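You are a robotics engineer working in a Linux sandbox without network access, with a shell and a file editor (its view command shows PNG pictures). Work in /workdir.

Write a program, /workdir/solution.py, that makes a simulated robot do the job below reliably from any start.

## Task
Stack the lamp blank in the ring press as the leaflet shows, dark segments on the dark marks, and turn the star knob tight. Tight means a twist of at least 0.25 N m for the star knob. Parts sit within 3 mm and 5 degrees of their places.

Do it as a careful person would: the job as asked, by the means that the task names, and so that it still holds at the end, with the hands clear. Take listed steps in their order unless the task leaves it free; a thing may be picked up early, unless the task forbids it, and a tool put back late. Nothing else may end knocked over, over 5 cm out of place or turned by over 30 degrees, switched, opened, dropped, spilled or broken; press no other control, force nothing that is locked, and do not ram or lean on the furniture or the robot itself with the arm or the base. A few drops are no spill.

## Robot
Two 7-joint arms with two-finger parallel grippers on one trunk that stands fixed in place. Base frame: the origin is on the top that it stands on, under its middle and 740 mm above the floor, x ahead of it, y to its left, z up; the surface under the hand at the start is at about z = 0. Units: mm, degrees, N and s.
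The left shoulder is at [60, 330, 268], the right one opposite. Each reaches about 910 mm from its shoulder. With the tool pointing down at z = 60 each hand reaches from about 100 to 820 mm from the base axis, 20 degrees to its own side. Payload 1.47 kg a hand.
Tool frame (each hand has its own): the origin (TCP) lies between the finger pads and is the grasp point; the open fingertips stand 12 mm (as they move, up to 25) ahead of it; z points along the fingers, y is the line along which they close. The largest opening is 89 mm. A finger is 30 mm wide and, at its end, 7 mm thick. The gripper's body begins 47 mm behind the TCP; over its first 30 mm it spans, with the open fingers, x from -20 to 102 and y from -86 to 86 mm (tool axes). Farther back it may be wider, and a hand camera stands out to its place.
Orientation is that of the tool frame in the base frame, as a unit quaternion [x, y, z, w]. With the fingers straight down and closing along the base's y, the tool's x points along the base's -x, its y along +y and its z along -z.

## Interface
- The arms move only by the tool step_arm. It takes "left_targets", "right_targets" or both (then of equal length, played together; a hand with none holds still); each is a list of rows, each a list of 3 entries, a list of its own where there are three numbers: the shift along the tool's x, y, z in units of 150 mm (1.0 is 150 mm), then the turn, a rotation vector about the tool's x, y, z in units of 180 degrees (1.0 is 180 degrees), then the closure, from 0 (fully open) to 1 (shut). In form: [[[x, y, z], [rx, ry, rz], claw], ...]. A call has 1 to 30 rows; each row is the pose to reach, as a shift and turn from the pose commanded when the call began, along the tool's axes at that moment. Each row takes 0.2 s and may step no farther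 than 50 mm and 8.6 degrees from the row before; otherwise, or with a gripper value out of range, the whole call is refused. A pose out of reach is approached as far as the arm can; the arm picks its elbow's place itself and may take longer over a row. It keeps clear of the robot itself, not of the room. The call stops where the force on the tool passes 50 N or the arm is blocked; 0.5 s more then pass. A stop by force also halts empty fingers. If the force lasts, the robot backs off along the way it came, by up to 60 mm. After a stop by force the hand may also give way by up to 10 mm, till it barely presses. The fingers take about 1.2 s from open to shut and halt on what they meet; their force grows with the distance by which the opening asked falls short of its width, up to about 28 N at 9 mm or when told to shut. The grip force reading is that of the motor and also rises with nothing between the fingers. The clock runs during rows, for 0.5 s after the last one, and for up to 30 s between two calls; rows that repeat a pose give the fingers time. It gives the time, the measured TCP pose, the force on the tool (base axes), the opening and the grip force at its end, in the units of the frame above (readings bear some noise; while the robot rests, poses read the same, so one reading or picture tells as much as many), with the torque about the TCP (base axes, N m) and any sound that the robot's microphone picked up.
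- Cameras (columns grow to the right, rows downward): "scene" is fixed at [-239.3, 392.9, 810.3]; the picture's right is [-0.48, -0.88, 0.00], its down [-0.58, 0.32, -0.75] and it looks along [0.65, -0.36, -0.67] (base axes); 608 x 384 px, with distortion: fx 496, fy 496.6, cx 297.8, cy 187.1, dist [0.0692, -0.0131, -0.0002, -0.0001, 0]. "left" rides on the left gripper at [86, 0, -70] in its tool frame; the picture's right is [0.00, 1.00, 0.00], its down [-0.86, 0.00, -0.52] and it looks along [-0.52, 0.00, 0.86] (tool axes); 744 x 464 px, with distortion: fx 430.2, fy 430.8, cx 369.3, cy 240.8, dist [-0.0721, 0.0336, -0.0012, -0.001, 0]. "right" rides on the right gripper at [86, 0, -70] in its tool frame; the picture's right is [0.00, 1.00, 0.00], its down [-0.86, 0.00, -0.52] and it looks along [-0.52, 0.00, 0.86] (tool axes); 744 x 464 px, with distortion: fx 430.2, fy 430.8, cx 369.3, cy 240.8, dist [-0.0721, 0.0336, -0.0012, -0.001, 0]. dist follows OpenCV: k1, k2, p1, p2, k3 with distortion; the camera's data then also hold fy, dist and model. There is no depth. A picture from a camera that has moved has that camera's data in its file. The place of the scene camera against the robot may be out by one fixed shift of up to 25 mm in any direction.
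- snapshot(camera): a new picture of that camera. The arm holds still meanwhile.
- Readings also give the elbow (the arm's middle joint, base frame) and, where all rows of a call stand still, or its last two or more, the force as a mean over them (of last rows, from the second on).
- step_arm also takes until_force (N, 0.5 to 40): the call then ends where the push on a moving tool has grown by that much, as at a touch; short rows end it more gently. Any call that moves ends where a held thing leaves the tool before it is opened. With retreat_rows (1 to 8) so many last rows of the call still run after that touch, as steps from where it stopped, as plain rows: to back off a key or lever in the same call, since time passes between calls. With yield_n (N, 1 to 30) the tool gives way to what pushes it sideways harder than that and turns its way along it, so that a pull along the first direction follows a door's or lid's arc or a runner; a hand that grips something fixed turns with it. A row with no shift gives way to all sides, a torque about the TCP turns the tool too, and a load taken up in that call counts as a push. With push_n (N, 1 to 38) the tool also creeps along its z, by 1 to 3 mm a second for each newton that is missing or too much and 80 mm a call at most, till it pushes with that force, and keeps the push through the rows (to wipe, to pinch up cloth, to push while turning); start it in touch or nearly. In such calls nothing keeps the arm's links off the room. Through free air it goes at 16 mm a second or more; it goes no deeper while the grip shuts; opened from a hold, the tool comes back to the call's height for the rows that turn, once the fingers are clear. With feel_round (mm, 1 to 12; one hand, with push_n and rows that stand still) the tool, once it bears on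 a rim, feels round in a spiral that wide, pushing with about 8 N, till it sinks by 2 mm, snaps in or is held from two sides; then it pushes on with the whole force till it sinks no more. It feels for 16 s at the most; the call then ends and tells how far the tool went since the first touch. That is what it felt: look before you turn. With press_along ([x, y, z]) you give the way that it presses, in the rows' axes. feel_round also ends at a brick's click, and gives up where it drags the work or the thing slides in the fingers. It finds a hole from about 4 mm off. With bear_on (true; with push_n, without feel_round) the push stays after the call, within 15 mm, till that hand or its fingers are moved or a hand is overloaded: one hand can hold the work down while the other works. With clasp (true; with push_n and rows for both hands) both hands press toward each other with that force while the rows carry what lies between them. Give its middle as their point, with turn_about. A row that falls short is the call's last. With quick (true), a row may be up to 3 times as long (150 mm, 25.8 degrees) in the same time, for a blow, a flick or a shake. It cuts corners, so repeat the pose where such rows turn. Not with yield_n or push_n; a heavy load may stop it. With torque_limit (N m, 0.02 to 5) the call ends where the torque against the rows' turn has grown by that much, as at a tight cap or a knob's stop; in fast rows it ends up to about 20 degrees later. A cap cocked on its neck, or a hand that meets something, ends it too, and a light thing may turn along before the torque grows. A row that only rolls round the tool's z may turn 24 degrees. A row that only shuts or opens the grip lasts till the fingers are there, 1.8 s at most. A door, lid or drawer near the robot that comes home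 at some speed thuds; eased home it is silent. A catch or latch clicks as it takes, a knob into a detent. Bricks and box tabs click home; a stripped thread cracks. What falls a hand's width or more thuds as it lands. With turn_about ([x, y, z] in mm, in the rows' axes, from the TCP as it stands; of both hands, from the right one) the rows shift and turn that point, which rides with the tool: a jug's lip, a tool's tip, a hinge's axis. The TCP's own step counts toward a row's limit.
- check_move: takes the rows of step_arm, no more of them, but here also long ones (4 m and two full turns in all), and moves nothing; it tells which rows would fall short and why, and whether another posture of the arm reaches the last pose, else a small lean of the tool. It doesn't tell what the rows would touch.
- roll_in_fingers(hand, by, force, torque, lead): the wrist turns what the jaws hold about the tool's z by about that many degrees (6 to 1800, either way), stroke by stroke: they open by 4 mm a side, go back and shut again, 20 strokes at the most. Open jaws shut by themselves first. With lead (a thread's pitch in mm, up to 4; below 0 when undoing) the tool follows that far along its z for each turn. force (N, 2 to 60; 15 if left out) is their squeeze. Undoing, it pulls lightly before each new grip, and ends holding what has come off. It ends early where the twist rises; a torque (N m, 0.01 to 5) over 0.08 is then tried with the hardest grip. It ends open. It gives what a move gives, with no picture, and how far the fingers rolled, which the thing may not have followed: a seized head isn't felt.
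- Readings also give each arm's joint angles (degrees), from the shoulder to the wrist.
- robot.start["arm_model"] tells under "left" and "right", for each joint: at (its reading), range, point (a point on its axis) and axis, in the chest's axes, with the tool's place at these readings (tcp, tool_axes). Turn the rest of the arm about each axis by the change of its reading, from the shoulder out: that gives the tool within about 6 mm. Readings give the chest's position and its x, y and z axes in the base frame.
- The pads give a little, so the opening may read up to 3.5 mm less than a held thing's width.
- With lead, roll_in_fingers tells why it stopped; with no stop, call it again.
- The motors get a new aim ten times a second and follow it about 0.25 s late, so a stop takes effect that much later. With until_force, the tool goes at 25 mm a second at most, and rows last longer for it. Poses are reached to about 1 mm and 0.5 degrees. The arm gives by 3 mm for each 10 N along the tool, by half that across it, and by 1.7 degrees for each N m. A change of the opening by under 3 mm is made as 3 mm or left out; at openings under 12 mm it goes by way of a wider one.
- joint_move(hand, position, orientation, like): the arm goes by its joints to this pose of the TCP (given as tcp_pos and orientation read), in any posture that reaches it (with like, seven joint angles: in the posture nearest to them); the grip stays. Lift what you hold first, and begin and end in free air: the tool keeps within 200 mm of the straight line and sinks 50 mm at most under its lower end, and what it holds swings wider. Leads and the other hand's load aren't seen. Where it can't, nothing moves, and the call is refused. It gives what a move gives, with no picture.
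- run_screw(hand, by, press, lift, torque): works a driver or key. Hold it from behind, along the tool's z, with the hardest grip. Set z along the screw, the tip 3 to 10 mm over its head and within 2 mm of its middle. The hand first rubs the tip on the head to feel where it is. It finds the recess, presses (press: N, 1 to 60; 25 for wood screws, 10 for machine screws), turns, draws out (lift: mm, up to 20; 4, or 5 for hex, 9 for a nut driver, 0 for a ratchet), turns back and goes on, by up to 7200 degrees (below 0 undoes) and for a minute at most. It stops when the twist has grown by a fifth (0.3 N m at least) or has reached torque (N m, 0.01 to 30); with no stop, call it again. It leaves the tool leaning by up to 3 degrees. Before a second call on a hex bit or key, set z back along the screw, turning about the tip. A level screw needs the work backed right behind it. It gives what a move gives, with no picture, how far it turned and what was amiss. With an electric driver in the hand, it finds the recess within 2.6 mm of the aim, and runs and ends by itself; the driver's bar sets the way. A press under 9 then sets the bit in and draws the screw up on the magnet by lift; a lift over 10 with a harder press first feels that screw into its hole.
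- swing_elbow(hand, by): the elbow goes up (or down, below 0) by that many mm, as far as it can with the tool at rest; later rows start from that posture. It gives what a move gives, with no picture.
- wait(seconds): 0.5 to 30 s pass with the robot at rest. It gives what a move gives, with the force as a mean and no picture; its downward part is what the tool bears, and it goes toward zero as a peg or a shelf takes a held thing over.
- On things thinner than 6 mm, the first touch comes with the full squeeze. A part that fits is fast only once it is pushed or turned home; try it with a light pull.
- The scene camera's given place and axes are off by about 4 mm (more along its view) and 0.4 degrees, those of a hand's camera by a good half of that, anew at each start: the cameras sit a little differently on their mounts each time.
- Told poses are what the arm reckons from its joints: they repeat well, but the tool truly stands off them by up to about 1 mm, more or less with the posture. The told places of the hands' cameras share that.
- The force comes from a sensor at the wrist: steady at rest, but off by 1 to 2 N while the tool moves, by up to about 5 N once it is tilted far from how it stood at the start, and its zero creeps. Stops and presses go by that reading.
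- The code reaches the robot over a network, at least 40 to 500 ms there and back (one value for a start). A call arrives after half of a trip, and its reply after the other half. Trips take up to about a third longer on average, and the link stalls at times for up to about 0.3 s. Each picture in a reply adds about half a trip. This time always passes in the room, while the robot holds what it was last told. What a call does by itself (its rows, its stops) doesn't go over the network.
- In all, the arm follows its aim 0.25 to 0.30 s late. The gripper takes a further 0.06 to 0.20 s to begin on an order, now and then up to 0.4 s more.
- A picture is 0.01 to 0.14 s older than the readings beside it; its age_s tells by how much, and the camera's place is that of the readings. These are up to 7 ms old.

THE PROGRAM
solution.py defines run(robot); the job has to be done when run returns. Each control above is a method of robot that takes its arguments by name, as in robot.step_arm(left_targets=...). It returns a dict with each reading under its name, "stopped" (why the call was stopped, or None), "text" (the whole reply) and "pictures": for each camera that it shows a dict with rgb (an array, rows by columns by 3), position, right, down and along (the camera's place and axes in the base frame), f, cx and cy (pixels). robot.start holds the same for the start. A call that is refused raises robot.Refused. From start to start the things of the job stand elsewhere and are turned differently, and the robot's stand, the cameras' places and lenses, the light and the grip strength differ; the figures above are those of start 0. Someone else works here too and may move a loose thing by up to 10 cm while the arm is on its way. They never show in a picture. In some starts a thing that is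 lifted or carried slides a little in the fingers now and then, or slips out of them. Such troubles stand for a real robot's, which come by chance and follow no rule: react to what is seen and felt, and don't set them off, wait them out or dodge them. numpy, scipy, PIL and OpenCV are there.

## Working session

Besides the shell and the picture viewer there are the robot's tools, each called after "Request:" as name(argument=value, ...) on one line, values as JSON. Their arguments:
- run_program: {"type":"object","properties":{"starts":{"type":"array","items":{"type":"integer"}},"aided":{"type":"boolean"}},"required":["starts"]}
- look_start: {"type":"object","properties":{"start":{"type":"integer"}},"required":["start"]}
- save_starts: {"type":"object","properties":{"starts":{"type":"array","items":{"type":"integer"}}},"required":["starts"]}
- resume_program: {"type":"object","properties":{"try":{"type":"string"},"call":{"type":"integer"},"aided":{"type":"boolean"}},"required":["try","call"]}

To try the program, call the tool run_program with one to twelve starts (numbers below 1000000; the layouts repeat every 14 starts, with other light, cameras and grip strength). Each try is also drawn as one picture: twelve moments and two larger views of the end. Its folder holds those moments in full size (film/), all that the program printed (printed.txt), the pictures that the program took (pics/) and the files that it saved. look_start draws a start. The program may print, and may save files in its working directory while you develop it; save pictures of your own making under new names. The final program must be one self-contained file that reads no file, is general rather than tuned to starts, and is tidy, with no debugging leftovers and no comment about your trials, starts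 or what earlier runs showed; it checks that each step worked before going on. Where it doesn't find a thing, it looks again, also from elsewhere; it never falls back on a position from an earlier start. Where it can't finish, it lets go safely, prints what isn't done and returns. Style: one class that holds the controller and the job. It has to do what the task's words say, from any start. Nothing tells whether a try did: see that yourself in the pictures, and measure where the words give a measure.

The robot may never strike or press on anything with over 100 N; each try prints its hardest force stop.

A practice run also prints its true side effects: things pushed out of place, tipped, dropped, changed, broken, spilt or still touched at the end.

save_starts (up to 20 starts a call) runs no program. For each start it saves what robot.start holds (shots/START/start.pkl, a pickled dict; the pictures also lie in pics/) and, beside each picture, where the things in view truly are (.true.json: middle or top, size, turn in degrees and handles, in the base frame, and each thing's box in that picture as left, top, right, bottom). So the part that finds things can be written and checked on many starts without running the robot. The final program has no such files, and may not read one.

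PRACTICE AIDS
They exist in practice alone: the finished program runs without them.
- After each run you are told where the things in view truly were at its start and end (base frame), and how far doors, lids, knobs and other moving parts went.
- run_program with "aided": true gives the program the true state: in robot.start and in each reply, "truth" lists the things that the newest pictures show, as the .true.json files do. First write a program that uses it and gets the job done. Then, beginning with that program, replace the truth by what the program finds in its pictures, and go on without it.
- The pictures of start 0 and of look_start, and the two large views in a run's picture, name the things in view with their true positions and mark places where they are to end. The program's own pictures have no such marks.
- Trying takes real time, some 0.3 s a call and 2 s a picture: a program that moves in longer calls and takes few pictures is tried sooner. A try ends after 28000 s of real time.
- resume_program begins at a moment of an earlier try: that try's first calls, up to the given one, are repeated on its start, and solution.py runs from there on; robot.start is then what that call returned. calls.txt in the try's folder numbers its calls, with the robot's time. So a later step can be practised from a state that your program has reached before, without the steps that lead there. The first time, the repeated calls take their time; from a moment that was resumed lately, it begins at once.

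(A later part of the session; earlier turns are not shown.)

```bash
cd /workdir && wc -l src/*.py && cat conf.json && cat dev.py
```

```text
  290 src/a_geo.py
  119 src/b_vis.py
  158 src/c_fit.py
  313 src/d_find.py
  168 src/e_plan.py
  291 src/f_job.py
  254 src/g_work.py
 1593 total
{"script":"/workdir/s1.py"}
"""Development wrapper: logging, saved looks, saved states for resume."""
import sys,time,pickle,os,json,traceback,functools
sys.path.insert(0,'/workdir')
import numpy as np
import lamp
from lamp import *
np.set_printoptions(precision=1,suppress=True,linewidth=200)
LOG=open('log.txt','w'); T0=time.time()
def log(*a): print(*a,file=LOG,flush=True)
def fmt(T):
    return 'None' if T is None else f'({T[0,3]:.1f},{T[1,3]:.1f},{T[2,3]:.1f} y{yaw_of(T):.1f} t{tilt_of(T):.1f})'
class Spy:
    def __init__(s,robot): s.r=robot; s.start=robot.start; s.Refused=robot.Refused; s.n=0; s.last=robot.start; s.truth=robot.start.get('truth'); s.pic=None
    def __getattr__(s,name):
        f=getattr(s.r,name)
        def call(**k):
            s.n+=1
            try: o=f(**k)
            except s.r.Refused as e:
                log(f'  #{s.n} {name} REFUSED {e}'); raise
            if 'truth' in o: s.truth=o['truth']
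            if name=='snapshot': s.pic=o['pictures'][k['camera']]; return o
            s.last=o
            h=k.get('hand') or ('left' if 'left_targets' in k else 'right')
            ex={a:b for a,b in k.items() if a not in('left_targets','right_targets','position','orientation','like','hand')}
            rows=len(k.get(h+'_targets',[]))
            extra=[l for l in o['text'].split('\n') if l and not any(l.startswith(x) for x in('t:','left_','right_','chest','truth','right joints','left joints','stopped in'))]
            if name=='joint_move': ex='dq%.0f'%np.abs(np.array(o[h+'_joint angles'])-k['like']).max()
            log(f"  #{s.n} t{o['t']:.0f} {name[:5]} {h[0]} {rows or ''} {ex or ''} p{np.array(o[h+'_tcp_pos'])} F{np.array(o[h+'_wrist_force'])} M{np.array(o[h+'_wrist_torque'])*100} op{o[h+'_opening']} g{o[h+'_grip_force']}",('STOP '+str(o['stopped']).split(';')[0]) if o['stopped'] else '',' | '.join(extra)[:400])
            return o
        return call
def state(j): return {k:v for k,v in vars(j).items() if k not in('robot','state','survey')}
def short(x):
    if isinstance(x,np.ndarray): return fmt(x) if x.shape==(4,4) else str(x) if x.size<9 else f'arr{x.shape}'
    if isinstance(x,Record):
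        if hasattr(x,'rgb'): return 'view'
        if hasattr(x,'grip'): return f'plan[{x.hand} {short(x.part)} lean{x.grip.lean} w{x.grip.width} play{x.play} c{getattr(x,"total",0):.0f} spot{short(x.spot)}]'
        if hasattr(x,'kind'): return x.kind+fmt(x.frame)
        if hasattr(x,'cost'): return f'opts{len(x.cost)} c{x.cost.min():.0f}'
        return 'rec'
    if isinstance(x,(list,tuple)): return '['+' '.join(map(short,x))+']'
    if isinstance(x,float): return f'{x:.2f}'
    return str(x)
def trace(owner,name,enter=False,skip=1):
    f=getattr(owner,name)
    @functools.wraps(f)
    def g(*a,**k):
        t=time.time()
        if enter: log(f'{name}({" ".join(map(short,a[skip:]))}) real{time.time()-T0:.0f}')
        r=f(*a,**k)
        log(f' {name}{"" if enter else short(a[skip:])} -> {short(r)}'+(f' [{time.time()-t:.0f}s]' if time.time()-t>3 else '')); return r
    setattr(owner,name,g)
J=LampBlankJob
for n in('pick','put','search'): trace(J,n,True)
for n in('plan_transfer','touch_down','press_in','forget','suspect','thread_on','seat_segment','screw_on','verify','set_down','tighten'):
    if hasattr(J,n): trace(J,n)
_look=J.look; LOOKS=[]
def look(s,hand,picture=None):
    v=_look(s,hand,picture); r=s.robot
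    LOOKS.append(pickle.dumps(dict(n=r.n,hand=hand,caller=sys._getframe(1).f_code.co_name,pic={k:x for k,x in r.pic.items() if k!='rgb'},job=state(s),state={k:x for k,x in s.state.items() if k not in('pictures','text')},truth=r.truth)))
    os.makedirs('looks',exist_ok=True); open(f'looks/{r.n:03d}.pkl','wb').write(LOOKS.pop()); cv2.imwrite(f'looks/{r.n:03d}.png',r.pic['rgb'][...,::-1])
    log(f'  #{r.n} look {hand} by {sys._getframe(1).f_code.co_name}'); return v
J.look=look
_fh=lamp.fit_hold
def fit_hold(view,kind,in_tool):
    r=_fh(view,kind,in_tool); tool=view.tool
    d=None if r is None else np.r_[r[:3,3]-in_tool[:3,3],Rotation.from_matrix(r[:3,:3]@in_tool[:3,:3].T).as_rotvec(degrees=True)]
    log(' fit_hold change',d,'world',fmt(tool@(in_tool if r is None else r)),true_near(kind,tool@in_tool)); return r
lamp.fit_hold=fit_hold
SPY=[None]
def true_near(kind,F):
    T=SPY[0].truth
    if not T: return ''
    T=T['things'] if isinstance(T,dict) else T
    T=[t for t in T if t['name'][:4]==kind[:4] or kind=='washer' and 'washer' in t['name']]
    if not T: return 'true: none'
    t=min(T,key=lambda t:norm(np.array(t['centre'])-F[:3,3])); return f"true {t['centre']} yaw{wrap(t['yaw']-90*('segm' in kind)):.0f} tilt{t['tilt']}"
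_ts=J.take_stock
def take_stock(s,views):
    before={id(p):p.frame for p in s.loose}; keep=list(s.loose); r=_ts(s,views)
    for p in s.loose:
        if id(p) not in before: log('  new',short(p),true_near(p.kind,p.frame))
        elif before[id(p)] is not p.frame: log('  upd',short(p),f'by {apart(p.frame,before[id(p)]):.1f}',true_near(p.kind,p.frame))
    return r
J.take_stock=take_stock
_np=J.next_part
def next_part(s):
    os.makedirs('states',exist_ok=True); pickle.dump(state(s),open(f'states/{s.robot.n:03d}.pkl','wb'))
    log(f'=== state {s.robot.n} stack {len(s.stack)} loose {len(s.loose)} unseen {len(s.unseen)}')
    if len(s.stack)>=CONF.get('stop',99): raise RuntimeError('dev stop')
    return _np(s)
J.next_part=next_part
CONF=json.load(open('/workdir/conf.json'))
def run(robot):
    spy=SPY[0]=Spy(robot); j=J(spy)
    if CONF.get('state') and robot.start['t']>0:
        vars(j).update(pickle.load(open(CONF['state'],'rb'))); spy.n=int(os.path.basename(CONF['state'])[:3]); j.survey=lambda:None
        if 'left_tcp_pos' not in j.state: j.state=spy.wait(seconds=0.5)
    try:
        if CONF.get('script'): exec(open(CONF['script']).read(),{**globals(),'j':j,'robot':spy})
        else: j.run()
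    except Exception: log(traceback.format_exc()); print(traceback.format_exc()[-200:])
    log('END stack',len(j.stack),f'real {time.time()-T0:.0f}s'); print('stack',len(j.stack),'calls',spy.n)
```

```bash
cd /workdir && cat src/a_geo.py src/b_vis.py
```

```text
"""Stacks the lamp blank in the ring press and turns the star knob tight.

Lengths are in mm, angles in degrees, forces in N; a pose is a 4 x 4 matrix in the base frame.
"""
from types import SimpleNamespace as Record

import cv2
import numpy as np
from scipy.spatial.transform import Rotation

# ---------------------------------------------------------------- the press and the parts

PLATE_HALF, PLATE_TOP, FENCE_TOP, ROD_RADIUS, ROD_TOP = (115.0, 105.0), 18.0, 25.3, 5.0, 160.5
HUB_APOTHEM, FENCE_INNER, FENCE_OUTER, SLOT_RADIUS = 44.0, 76.0, 88.0, 60.0
TAN_OCTANT = np.tan(np.pi / 8)
HOLE_RADIUS = 5.4

# Colours are ranges of brightness (the table's is 1), of red over green and of green over blue.
DARK_WOOD, PALE_WOOD = ((0.1, 1.25), (0.065, 0.21), (0.02, 0.22)), ((0.7, 2.6), (-0.01, 0.1), (0.05, 0.26))
KINDS = {
    'dark segment': Record(width=30.0, height=26.0, colour=DARK_WOOD),
    'pale segment': Record(width=30.0, height=26.0, colour=PALE_WOOD),
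    'shoulder disc': Record(width=53.0, height=36.0, colour=((0.1, 1.4), (0.13, 0.33), (0.09, 0.36))),
    'large ring': Record(width=58.0, height=20.0, colour=PALE_WOOD),
    'middle ring': Record(width=50.0, height=20.0, colour=((0.2, 1.4), (0.21, 0.5), (0.0, 0.22))),
    'small ring': Record(width=42.0, height=20.0, colour=DARK_WOOD),
    'washer': Record(width=36.0, height=9.0, colour=((0.3, 3.0), (-0.08, 0.08), (-0.08, 0.15))),
    'star knob': Record(width=49.0, height=30.0, colour=((0.0, 0.7), (-0.06, 0.1), (-0.06, 0.14))),
}
ORDER = ['dark segment'] * 4 + ['pale segment'] * 4 + list(KINDS)[2:]
WOODEN = list(KINDS)[:6]
DISC_RADIUS, DISC_PLATE = 78.0, 16.0
KNOB_TIP, KNOB_VALLEY, KNOB_HUB, KNOB_NECK = 27.5, 19.0, 11.0, 15.0
CARD_WIDTH, CARD_FACE, CARD_FOOT, CARD_FOLD = 420.0, 290.0, 193.0, 60.0

# ---------------------------------------------------------------- the robot

HANDS = ('left', 'right')
SHOULDER = {'left': np.array([60.0, 330.0, 268.0]), 'right': np.array([60.0, -330.0, 268.0])}
JOINT_SIGN = {'left': np.array([-1, 1, -1, 1, -1, 1, -1.0]), 'right': np.ones(7)}
JOINT_RANGE = np.array([[-175, 175], [-116, 118], [-175, 175], [-3, 181], [-175, 175], [-95, 178], [-175, 175.0]])
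UPPER_ARM, FOREARM, HAND = np.array([52.5, 0, 293]), np.array([-77.5, 0, 342.5]), np.array([-76, 0, 246.8])
FULL_OPENING = 89.0
CAMERA_PLACE, CAMERA_AXIS = np.array([85.7, 0, -70.3]), np.array([-0.52, 0, 0.854])

# Balls that cover the left arm: link, centre in the link's axes, radius. The right arm is its mirror image.
ARM_BALLS = np.array([
    (0, 0, 0, -215, 58), (0, 0, 0, -150, 55), (0, 0, 0, -80, 55), (0, 0, 0, 0, 56), (0, 0, -45, 0, 54),
    (1, 0, -82, 0, 60), (1, 0, -84, 55, 54), (1, 0, -82, 105, 54), (1, 0, -45, 105, 52), (1, 0, 0, 105, 56),
    (1, 0, 0, 165, 50), (2, -52, 0, -85, 48), (2, -42, -5, -42, 50), (2, 0, 0, 0, 50), (3, 0, 62, 0, 54),
    (3, -40, 68, 45, 46), (3, -77, 60, 92, 52), (3, -77, 0, 95, 50), (3, -77, 0, 150, 46), (4, 0, 0, -150, 46),
    (4, 0, 25, -100, 42), (4, 0, 50, -52, 38), (4, 0, 48, 0, 44), (5, 0, 0, 0, 44), (5, -40, 0, 5, 48),
    (5, -76, 0, 0, 50), (5, -76, 0, 50, 44), (5, -76, 0, 90, 42)], float)
BALL_LINK = ARM_BALLS[:, 0].astype(int)


# ---------------------------------------------------------------- geometry

def turn(axis, angle):
    """Rotation matrices about axis 0, 1 or 2 for any array of angles."""
    angle = np.radians(angle)
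    i, j = (axis + 1) % 3, (axis + 2) % 3
    out = np.zeros(np.shape(angle) + (3, 3))
    out[..., axis, axis] = 1
    out[..., i, i] = out[..., j, j] = np.cos(angle)
    out[..., j, i] = np.sin(angle)
    out[..., i, j] = -out[..., j, i]
    return out


def wrap(angle, period=360.0):
    return (angle + period / 2) % period - period / 2


def norm(vectors):
    return np.sqrt((np.asarray(vectors) ** 2).sum(-1))


def pose(place=(0, 0, 0), axes=np.eye(3)):
    out = np.eye(4)
    out[:3, :3], out[:3, 3] = axes, place
    return out


def flat_pose(x, y, yaw=0.0, z=0.0):
    return pose((x, y, z), turn(2, yaw))


def twist_pose(six):
    return pose(six[:3], Rotation.from_rotvec(six[3:], degrees=True).as_matrix())


def inverse(frame):
    return pose(-frame[:3, 3] @ frame[:3, :3], frame[:3, :3].T)


def carry(frame, points):
    return np.asarray(points, float) @ frame[:3, :3].T + frame[:3, 3]


def shifted(frame, by):
    return pose(frame[:3, 3] + by, frame[:3, :3])


def raised(frame, by):
    return shifted(frame, (0, 0, by))


def yaw_of(frame):
    return np.degrees(np.arctan2(frame[1, 0], frame[0, 0]))


def tilt_of(frame):
    return np.degrees(np.arccos(np.clip(frame[2, 2], -1, 1)))


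def turn_between(one, other):
    return np.degrees(np.arccos(np.clip(((one[:3, :3] * other[:3, :3]).sum() - 1) / 2, -1, 1)))


def apart(one, other):
    """Distance of two poses as seen from above."""
    return norm(one[:2, 3] - other[:2, 3])


def tool_axes(yaw, lean=0.0):
    """Fingers down; a positive lean tips the hand toward yaw, which brings its camera over the fingertips."""
    return turn(2, yaw) @ np.diag([-1.0, 1.0, -1.0]) @ turn(1, lean)


def circle(radius, count=24):
    angle = np.arange(count) * 2 * np.pi / count
    return np.stack([np.cos(angle), np.sin(angle)], 1) * np.reshape(radius, (-1, 1))


def oblong(half_x, half_y):
    return np.array([(-1, -1), (1, -1), (1, 1), (-1, 1.0)]) * (half_x, half_y)


def octagon(apothem):
    return circle(apothem / np.cos(np.pi / 8), 8) @ turn(2, 22.5)[:2, :2].T


def trapezium(inner, outer, inset=0.0):
    near, far = inner * TAN_OCTANT - inset, outer * TAN_OCTANT - inset
    return np.array([(inner, -near), (outer, -far), (outer, far), (inner, near)])


def at_height(outline, z):
    return np.c_[outline, np.full(len(outline), z)]


def prisms(kind):
    """A part's shape from its foot up, as (outline, bottom, top). A segment's x points away from the rod."""
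    size = KINDS[kind]
    if 'segment' in kind:
        return [(trapezium(45, 75) - (SLOT_RADIUS, 0), 0, size.height)]
    if kind == 'shoulder disc':
        return [(circle(DISC_RADIUS, 48), 0, DISC_PLATE), (circle(size.width / 2, 36), DISC_PLATE, size.height)]
    if kind == 'star knob':
        lobes = np.tile([KNOB_TIP, KNOB_TIP - 1.2, KNOB_VALLEY + 1, KNOB_VALLEY, KNOB_VALLEY + 1, KNOB_TIP - 1.2], 6)
        return [(circle(KNOB_HUB), 0, KNOB_NECK), (circle(lobes, 36), KNOB_NECK, size.height)]
    return [(circle(size.width / 2, 36), 0, size.height)]


def box_corners(low, high):
    return np.array([(x, y, z) for x in (low[0], high[0]) for y in (low[1], high[1]) for z in (low[2], high[2])], float)


# ---------------------------------------------------------------- kinematics

def link_frames(hand, joints):
    """Origins and axes of the seven links; the last is the tool frame."""
    angles = np.asarray(joints, float) * JOINT_SIGN[hand] + (0, 0, 0, 0, 0, 0, 180)
    axes = [turn(2, angles[..., 0])]
    for k in range(1, 7):
        axes.append(axes[-1] @ turn(2 - k % 2, angles[..., k]))
    shoulder = SHOULDER[hand] + 0 * angles[..., :3]
    elbow = shoulder + axes[2] @ UPPER_ARM
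    wrist = elbow + axes[3] @ FOREARM
    tcp = wrist + axes[5] @ HAND
    return np.stack([shoulder, shoulder, elbow, elbow, wrist, wrist, tcp], -2), np.stack(axes, -3)


def tool_pose(hand, joints):
    origins, axes = link_frames(hand, joints)
    return pose(origins[6], axes[6])


def postures(hand, tool, rolls=np.arange(-168, 169, 3.0), margin=6.0):
    """All sets of joint angles that reach a tool pose, for the given values of the last joint."""
    t7 = rolls * JOINT_SIGN[hand][6]
    r6 = tool[:3, :3] @ turn(2, -t7 - 180)
    back = np.einsum('nij,ni->nj', r6, SHOULDER[hand] - tool[:3, 3] + r6 @ HAND)
    upper, fore = norm(UPPER_ARM), norm(FOREARM)
    cosine = (norm(back) ** 2 - upper ** 2 - fore ** 2) / (2 * upper * fore)
    t7, r6, back, cosine = (a[np.abs(cosine) < 1] for a in (t7, r6, back, cosine))
    t4 = np.degrees(np.arccos(cosine) + np.arctan2(UPPER_ARM[0], UPPER_ARM[2]) - np.arctan2(FOREARM[0], FOREARM[2]))
    chord = -(FOREARM + turn(1, -t4) @ UPPER_ARM)
    cosine = chord[:, 2] / np.hypot(back[:, 0], back[:, 2])
    t7, r6, back, t4, chord, cosine = (np.concatenate([a[np.abs(cosine) < 1]] * 2)
                                       for a in (t7, r6, back, t4, chord, cosine))
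    t6 = np.degrees(np.arccos(cosine) * np.repeat([1, -1], len(t7) // 2) - np.arctan2(back[:, 0], back[:, 2]))
    t6 = wrap(t6 - 40) + 40
    back = np.einsum('nij,nj->ni', turn(1, t6), back)
    t5 = wrap(np.degrees(np.arctan2(0, chord[:, 0]) - np.arctan2(back[:, 1], back[:, 0])))
    r3 = r6 @ turn(1, -t6) @ turn(2, -t5) @ turn(1, -t4)
    t1 = np.degrees(np.arctan2(r3[:, 1, 2], r3[:, 0, 2]))
    t2 = np.degrees(np.arccos(np.clip(r3[:, 2, 2], -1, 1)))
    t3 = np.degrees(np.arctan2(r3[:, 2, 1], -r3[:, 2, 0]))
    joints = np.vstack([np.c_[t1, t2, t3, t4, t5, t6, t7],
                        np.c_[wrap(t1 + 180), -t2, wrap(t3 + 180), t4, t5, t6, t7]]) * JOINT_SIGN[hand]
    return joints[((joints > JOINT_RANGE[:, 0] + margin) & (joints < JOINT_RANGE[:, 1] - margin)).all(1)]


def fingertip(opening):
    """How far the fingertips stand ahead of the TCP."""
    return -30 + np.sqrt(55 ** 2 - (opening / 2 - 9) ** 2)


def finger_boxes(opening):
    """The two fingers and their linkages as boxes (low corner, high corner) in tool axes."""
    tip, inner = fingertip(opening), opening / 2
    boxes = []
    for half, near, far, back, front in ((15, 0, 7, 11, 0), (15, 0, 14, 41, 11), (9, 2, 28, 56, 38), (8, 8, 42, 68, 52),
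                                         (8, 16, 55 - 0.13 * opening, 86, 66)):
        for side in (1, -1):
            low, high = sorted((side * (inner + near), side * (inner + far)))
            boxes.append(((-half, low, tip - back), (half, high, tip - front)))
    return boxes


BODY_BOXES = [((-20, -52, -80), (27, 52, -47)), ((-56, -30, -120), (-20, 30, -80)), ((-32, -50, -150), (36, 50, -80)),
              ((72, -14, -98), (106, 14, -68)), ((36, -12, -128), (76, 12, -92))]


def arm_balls(hand, joints):
    origins, axes = link_frames(hand, joints)
    local = ARM_BALLS[:, 1:4] * (1, 1 if hand == 'left' else -1, 1)
    return origins[..., BALL_LINK, :] + np.einsum('...nij,nj->...ni', axes[..., BALL_LINK, :, :], local)


# ---------------------------------------------------------------- obstacles

def solid(frame, half, radius=0.0):
    """A box whose upright edges are rounded; with no width, a cylinder of that radius."""
    return Record(frame=frame, half=np.array(half, float), radius=radius)


def post(x, y, radius, top, bottom=0.0):
    return solid(flat_pose(x, y, z=(top + bottom) / 2), (0, 0, (top - bottom) / 2), radius)


def gap_to(body, points):
    """Signed distance of points from a solid."""
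    beyond = np.abs((points - body.frame[:3, 3]) @ body.frame[:3, :3]) - body.half
    x, y, z = beyond[..., 0], beyond[..., 1], beyond[..., 2]
    side = np.hypot(np.maximum(x, 0), np.maximum(y, 0)) + np.minimum(np.maximum(x, y), 0) - body.radius
    return np.hypot(np.maximum(side, 0), np.maximum(z, 0)) + np.minimum(np.maximum(side, z), 0)


def solid_corners(body):
    rim = np.vstack([circle(body.radius, 12) + body.half[:2] * (i, j) for i in (1, -1) for j in (1, -1)])
    return carry(body.frame, np.vstack([at_height(rim, body.half[2]), at_height(rim, -body.half[2])]))


def part_solids(kind, frame):
    if 'segment' in kind:
        return [solid(frame @ pose((0, 0, 13)), (15, 31, 13))]
    return [solid(frame @ pose((0, 0, (top + bottom) / 2)), (0, 0, (top - bottom) / 2), norm(outline).max())
            for outline, bottom, top in prisms(kind)]


def press_solids(frame):
    x, y = frame[:2, 3]
    return [solid(raised(frame, PLATE_TOP / 2), (*PLATE_HALF, PLATE_TOP / 2)),
            post(x, y, FENCE_OUTER + 7, FENCE_TOP), post(x, y, ROD_RADIUS, ROD_TOP)]


def card_solids(frame):
    """The leaflet: a foot along its -x from the fold, which is its y axis, and a face that leans over the foot."""
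    face = frame @ pose((0, 0, 7), turn(1, CARD_FOLD))
    return [solid(face @ pose((-CARD_FACE / 2, 0, 0)), (CARD_FACE / 2, CARD_WIDTH / 2, 3)),
            solid(frame @ pose((-CARD_FOOT / 2, 0, 1)), (CARD_FOOT / 2, CARD_WIDTH / 2, 2))]


TRUNK = [post(0, 0, 46, 48), solid(pose((-10, 0, 78)), (82, 31, 34)),
         solid(pose((-77.5, 0, 410), turn(1, -14.5)), (0, 0, 335), 23), solid(pose((-170, 0, 800)), (80, 80, 80))]
PEDESTALS = {hand: [post(*SHOULDER[hand][:2], 65, 14), post(*SHOULDER[hand][:2], 49, 210),
                    solid(flat_pose(*SHOULDER[hand][:2] - (70, 0), z=35), (30, 25, 25))] for hand in HANDS}


# ---------------------------------------------------------------- pictures

def make_view(picture, hand, tool):
    """A hand camera's picture with the camera's lens and its told pose, tied to the pose of the tool."""
    left, _, right = np.linalg.svd(np.array([picture['right'], picture['down'], picture['along']], float).T)
    told = pose(carry(tool, CAMERA_PLACE), left @ right)
    rgb = cv2.GaussianBlur(picture['rgb'].astype(np.float32), (0, 0), 0.7)
    return Record(hand=hand, tool=tool, told=told, frame=told, rgb=rgb, clear=np.ones(rgb.shape[:2], np.uint8),
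                  lens=np.array([picture['f'], picture['fy']]), centre=np.array([picture['cx'], picture['cy']]),
                  dist=np.array(picture['dist'], float))


def project(view, points):
    """Pixels of points; what is behind the camera or far off its axis lands far outside the picture."""
    local = (np.asarray(points, float) - view.frame[:3, 3]) @ view.frame[:3, :3]
    depth = np.maximum(local[..., 2], 1e-3)
    x, y = local[..., 0] / depth, local[..., 1] / depth
    squared = x * x + y * y
    k1, k2, p1, p2 = view.dist[:4]
    capped = np.minimum(squared, 1.5)
    gain = 1 + k1 * capped + k2 * capped ** 2
    bent = np.stack([x * gain + (2 * p1 * x * y + p2 * (squared + 2 * x * x)) * (squared < 1.5),
                     y * gain + (p1 * (squared + 2 * y * y) + 2 * p2 * x * y) * (squared < 1.5)], -1)
    return np.clip(bent * view.lens + view.centre, -2e4, 2e4)


def on_level(view, pixels, z):
    """Where the rays of pixels meet the level z."""
    matrix = np.array([[view.lens[0], 0, view.centre[0]], [0, view.lens[1], view.centre[1]], [0, 0, 1]])
    flat = cv2.undistortPoints(np.asarray(pixels, float).reshape(-1, 1, 2), matrix, view.dist).reshape(-1, 2)
    rays = at_height(flat, 1.0) @ view.frame[:3, :3].T
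    return view.frame[:3, 3] + rays * (z - view.frame[2, 3]) / np.minimum(rays[:, 2:], -1e-3)


def sample(image, pixels):
    """Image values at pixels of shape (..., 2), zero outside."""
    grid = np.asarray(pixels, np.float32)
    grid = grid.reshape(-1, grid.shape[-2], 2)
    return cv2.remap(image, grid[..., 0], grid[..., 1], cv2.INTER_LINEAR).reshape(np.shape(pixels)[:-1] + image.shape[2:])


def level_grid(frame, half, step, z):
    """A square of points round a flat pose; columns run along its x and rows along its y."""
    line = np.arange(-round(half / step), round(half / step) + 1) * step
    x, y = np.meshgrid(line, line)
    return carry(frame, np.stack([x, y, np.full_like(x, z - frame[2, 3])], -1))


def blank_out(view, mask, corners, rim=0):
    """Clears the outline of a convex body from a mask."""
    corners = corners[(corners - view.frame[:3, 3]) @ view.frame[:3, 2] > 10]
    if len(corners) > 2:
        hull = cv2.convexHull(project(view, corners).astype(np.int32))
        cv2.fillConvexPoly(mask, hull, 0)
        if rim:
            cv2.polylines(mask, [hull], True, 0, 2 * rim)


def mask_without(view, bodies, rim=2):
    mask = view.clear.copy()
    for body in bodies:
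        for piece in split_lengthwise(body):
            blank_out(view, mask, solid_corners(piece), rim)
    return mask


def split_lengthwise(body):
    """Cuts a long solid into pieces, so that those behind a camera can be left out."""
    axis = int(np.argmax(body.half))
    count, along = int(np.ceil(max(body.half[axis], 1) / 60)), np.eye(3)[axis]
    half = body.half * (1 - along * (1 - 1 / count))
    return [solid(body.frame @ pose(along * half * (2 * k + 1 - count)), half, body.radius) for k in range(count)]


def hide_robot(view, joints, tools, openings):
    """Takes the arms, the grippers and the trunk out of a view's mask."""
    ball = np.vstack([at_height(circle(np.cos(a), 10), np.sin(a)) for a in np.radians([-70, -35, 0, 35, 70])])
    view.clear = mask_without(view, TRUNK + PEDESTALS['left'] + PEDESTALS['right'], 4)
    for hand in HANDS:
        own = hand == view.hand
        for centre, radius, link in zip(arm_balls(hand, joints[hand]), ARM_BALLS[:, 4], BALL_LINK):
            if not (own and link == 5):
                blank_out(view, view.clear, centre + ball * (radius + 4))
        for box in finger_boxes(openings[hand]) + ([] if own else BODY_BOXES):
            blank_out(view, view.clear, carry(tools[hand], box_corners(*box)), 4)
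    view.clear[[0, 1, -2, -1]] = view.clear[:, [0, 1, -2, -1]] = 0


def table_grey(views):
    """The commonest colour in a camera's pictures, which is the table's."""
    colours = np.log(np.vstack([view.rgb[::6, ::6][view.clear[::6, ::6] > 0] for view in views]) + 1)
    spread = np.c_[colours[:, 0] - colours[:, 1], colours[:, 2] - colours[:, 1], colours[:, 1] / 6] / 0.03
    seeds = spread[::len(spread) // 150]
    middle = seeds[np.argmax([(norm(spread - seed) < 1).sum() for seed in seeds])]
    for _ in range(5):
        near = norm(spread - middle) < 1.5
        middle = spread[near].mean(0)
    return np.exp(colours[near].mean(0)).astype(np.float32)


def tones(rgb):
    """Brightness and warmth (red over blue) of balanced colours."""
    return rgb.mean(-1), (rgb[..., 0] - rgb[..., 2]) / (rgb[..., 0] + rgb[..., 2] + 0.08)


def ramp(values, low, high):
    return np.clip((values - low) / (high - low), 0, 1)


def mosaic(views, images, masks, points):
    """The mean of the views' images at points, and the number of views that show each."""
    total = count = 0
    for view, image, mask in zip(views, images, masks):
        pixels = project(view, points)
        seen = sample(mask, pixels).astype(np.float32)
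        total, count = total + (sample(image, pixels).T * seen.T).T, count + seen
    return (total.T / np.maximum(count, 1).T).T, count
```

```bash
cd /workdir && cat src/c_fit.py
```

```text
# ---------------------------------------------------------------- fitting shapes to the edges in pictures

def edges_of(outline, z, spacing, contrast=(0, 0, 0), side=0):
    """Points along a counter-clockwise outline, as rows of place, direction, outward normal, contrast and side.

    The contrast is the colour inside less that outside, zero where it is unknown. The side tells when the edge is
    used: 1 where the wall under it faces the camera, -1 where it faces away, 0 always.
    """
    rows = []
    for start, end in zip(outline, np.roll(outline, -1, 0)):
        length = norm(end - start)
        count, (x, y) = max(1, int(length / spacing)), (end - start) / length
        rows += [(*(start + (end - start) * (k + 1) / (count + 1)), z, x, y, 0, y, -x, 0, *contrast, side)
                 for k in range(count)]
    return np.array(rows)


def carry_edges(frame, edges):
    axes = frame[:3, :3].T
    return np.c_[carry(frame, edges[:, :3]), edges[:, 3:6] @ axes, edges[:, 6:9] @ axes, edges[:, 9:]]


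def press_edges():
    marks = [edges_of(trapezium(47, 73, 2) @ turn(2, 90 * k)[:2, :2].T, PLATE_TOP, 3, (-0.6, -0.6, -0.5)) for k in range(4)]
    marks = np.vstack(marks)
    marks = marks[np.abs((marks[:, :2] * marks[:, 3:5]).sum(1)) > 0.9 * norm(marks[:, :2])]
    pale = (-0.2, 0.1, 0.97)
    return np.vstack([marks, edges_of(octagon(HUB_APOTHEM), FENCE_TOP, 4, pale, -1),
                      edges_of(octagon(FENCE_INNER)[::-1], FENCE_TOP, 6, pale, -1),
                      edges_of(octagon(FENCE_OUTER), FENCE_TOP, 6, pale, -1),
                      edges_of(oblong(*PLATE_HALF), PLATE_TOP, 8, (0.8, 0.4, -0.45), -1)])


def finger_edges(opening):
    """The tips of the pads and of the fingers, in tool axes."""
    tip, dark = fingertip(opening), (-0.58, -0.58, -0.58)
    rows = [(x, side * opening / 2, tip - 2.6, 1, 0, 0, 0, -side, 0, *dark, 0) for side in (1, -1) for x in range(-11, 12, 2)]
    rows += [(15, side * (opening / 2 + y), tip - 1.5, 0, 1, 0, 0, 0, 1, *dark, 0) for side in (1, -1) for y in np.linspace(3, 6, 8)]
    return np.array(rows)


def part_edges(kind):
    """The upper edges of a part, and the lower ones where their walls show."""
    rows = []
    for outline, bottom, top in prisms(kind)[-1:] if kind == 'star knob' else prisms(kind):
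        rows += [edges_of(outline, top, 2.5), edges_of(outline, bottom, 5, side=1)]
    if 'segment' not in kind:
        rows.append(edges_of(circle(7 if kind == 'star knob' else HOLE_RADIUS, 20), KINDS[kind].height, 2.5))
    return np.vstack(rows)


def edge_offsets(view, mask, frame, edges, reach, faint=False):
    """Looks for each edge point within reach pixels. Gives the points found, the change of their picture's
    place per mm of shift, and how many pixels off they were seen; also how many points were looked for."""
    points, along, outward, contrast, side = np.split(carry_edges(frame, edges), (3, 6, 9, 12), 1)
    sight = view.frame[:3, 3] - points
    facing = (sight * outward).sum(1) / norm(sight)
    pixels = project(view, points)
    slope = np.stack([project(view, points + step) - pixels for step in np.eye(3) * 0.1], -1) / 0.1
    normal = np.einsum('nij,nj->ni', slope, along)[:, ::-1] * (1, -1)
    normal *= np.sign(np.einsum('ni,nij,nj->n', normal, slope, outward))[:, None] / (norm(normal)[:, None] + 1e-9)
    steps = np.arange(-reach - 1.5, reach + 1.51, 0.5)
    trace = pixels[:, None] + normal[:, None] * steps[:, None]
    used = (sample(mask, trace).min(1) > 0) & np.choose(side[:, 0].astype(int) + 1, [facing < 0.02, True, facing > 0.15])
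    if not used.any():
        return np.zeros((0, 3)), np.zeros((0, 3)), np.zeros(0), 0
    profile, contrast = sample(view.rgb, trace[used]), contrast[used]
    drop = (profile[:, :-4] - profile[:, 4:]) / np.sqrt(profile.mean((1, 2), keepdims=True) + 0.05)
    strength = np.where(contrast.any(1)[:, None], np.einsum('nsc,nc->ns', drop, contrast), norm(drop))
    middle, steps = strength[:, 1:-1], steps[3:-3]
    peaks = (middle >= strength[:, :-2]) & (middle >= strength[:, 2:]) & (middle > (0.02 if faint else 0.07))
    best = (peaks * np.sqrt(np.abs(middle)) * np.exp(-0.7 * (steps / reach) ** 2)).argmax(1)
    rows = np.arange(len(best))
    before, peak, after = (strength[rows, best + k] for k in range(3))
    offset = steps[best] + 0.25 * (before - after) / np.minimum(before - 2 * peak + after, -1e-6)
    found = peaks[rows, best]
    return points[used][found], np.einsum('ni,nij->nj', normal, slope)[used][found], offset[found], int(used.sum())


def motion_rows(frame, points, slopes):
    """Pixels per mm and per degree of a motion of the points along and about a frame's axes."""
    return np.c_[slopes @ frame[:3, :3], np.radians(np.cross(points - frame[:3, 3], slopes)) @ frame[:3, :3]]


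def robust_step(rows, offsets, so_far, spread, scale):
    """Least squares that distrusts large offsets and keeps the whole change near zero by its spread."""
    step, pull = np.zeros(len(spread)), 1 / np.asarray(spread, float) ** 2
    for softness in (3, 2, 1, 1):
        weight = 1 / (1 + ((offsets - rows @ step) / (scale * softness)) ** 2) ** 2
        step = np.linalg.solve((rows.T * weight) @ rows + np.diag(pull), (rows.T * weight) @ offsets - pull * so_far)
    return step


# How far a thing may be off along and about its axes.
ON_TABLE = (8, 8, 1e-3, 1e-3, 1e-3, 15)
ON_TABLE_NEAR = (3, 3, 1, 1e-3, 1e-3, 1)
HELD_FAST, HELD_LOOSELY = (1, 0.7, 1, 0.02, 0.1, 0.02), (3, 0.7, 3, 0.02, 3, 0.02)


def fit_edges(views, masks, edges, frame, spread=ON_TABLE, reaches=(6, 4, 3, 2, 2), faint=False):
    """Moves a shape onto its edges. Gives its pose, the share of its edge points that agree and their number."""
    change, agreeing, sought = np.zeros(6), 0, 0
    for reach in reaches:
        moved = frame @ twist_pose(change)
        found = [edge_offsets(view, mask, moved, edges, reach, faint) for view, mask in zip(views, masks)]
        points, slopes, offsets = (np.concatenate([item[k] for item in found]) for k in range(3))
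        rows = motion_rows(moved, points, slopes)
        step = robust_step(rows, offsets, change, spread, 0.5 + 0.25 * reach)
        change += step
        agreeing, sought = int((np.abs(offsets - rows @ step) < 1.2).sum()), sum(item[3] for item in found)
    return frame @ twist_pose(change), agreeing / max(sought, 1), agreeing


def fit_mounts(views, masks, press, opening):
    """Fits the press and the two cameras' mounts to the press and the fingertips in all views together.
    Each view may see the press shifted a little."""
    edges, tips = press_edges(), finger_edges(opening)
    spread = np.r_[ON_TABLE_NEAR, np.tile([1.0, 1.0, 1.0, 0.1, 0.1, 0.1], 2), np.full(3 * len(views), 0.12)]
    change = np.zeros(len(spread))
    for reach, near_reach in ((7, 20), (6, 12), (4, 7), (3, 4), (2, 3), (2, 2)):
        moved, blocks, all_offsets = press @ twist_pose(change[:6]), [], []
        for k, (view, mask) in enumerate(zip(views, masks)):
            mount, own = slice(6, 12) if view.hand == 'left' else slice(12, 18), slice(18 + 3 * k, 21 + 3 * k)
            view.frame = view.told @ twist_pose(change[mount])
            for movable, (points, slopes, offsets, _) in enumerate((
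                    edge_offsets(view, np.ones_like(mask), view.tool, tips, near_reach),
                    edge_offsets(view, mask, shifted(moved, change[own]), edges, reach))):
                block = np.zeros((len(offsets), len(change)))
                block[:, :6], block[:, own] = movable * motion_rows(moved, points, slopes), movable * slopes
                block[:, mount] = -motion_rows(view.frame, points, slopes)
                blocks.append(block)
                all_offsets.append(offsets)
        change += robust_step(np.vstack(blocks), np.concatenate(all_offsets), change, spread, 0.5 + 0.25 * near_reach)
    return press @ twist_pose(change[:6]), {'left': change[6:12], 'right': change[12:18]}


def find_press(views):
    """The press as the best match of its top in the views' common picture of that level, or None."""
    step, origin = 3.0, flat_pose(250, 0)
    points = level_grid(origin, 810, step, PLATE_TOP)
    picture, count = mosaic(views, [view.rgb for view in views], [view.clear for view in views], points)
    picture = np.where(count[..., None] > 0, picture, 1).astype(np.float32)
    best = (0.45, None)
    for yaw in range(-90, 90, 5):
        top = np.ones((91, 91, 3), np.float32)
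        wood, plastic, mark = (1.5, 1.3, 0.8), (1.45, 1.4, 1.3), (0.5, 0.42, 0.36)
        layers = [(oblong(*PLATE_HALF), 0, wood), (octagon(FENCE_OUTER), 0, plastic),
                  (octagon(FENCE_INNER), 0, wood), (octagon(HUB_APOTHEM), 0, plastic)]
        layers += [(trapezium(47, 73, 2), 90 * k, mark) for k in range(4)]
        for outline, angle, colour in layers:
            corners = outline @ turn(2, yaw + angle)[:2, :2].T / step + 45
            cv2.fillPoly(top, [np.round(corners * 16).astype(np.int32)], colour, shift=4)
        _, score, _, (column, row) = cv2.minMaxLoc(cv2.matchTemplate(picture, top, cv2.TM_CCOEFF_NORMED))
        if score > best[0]:
            best = (score, flat_pose(*points[row + 45, column + 45, :2], yaw))
    return best[1]
```

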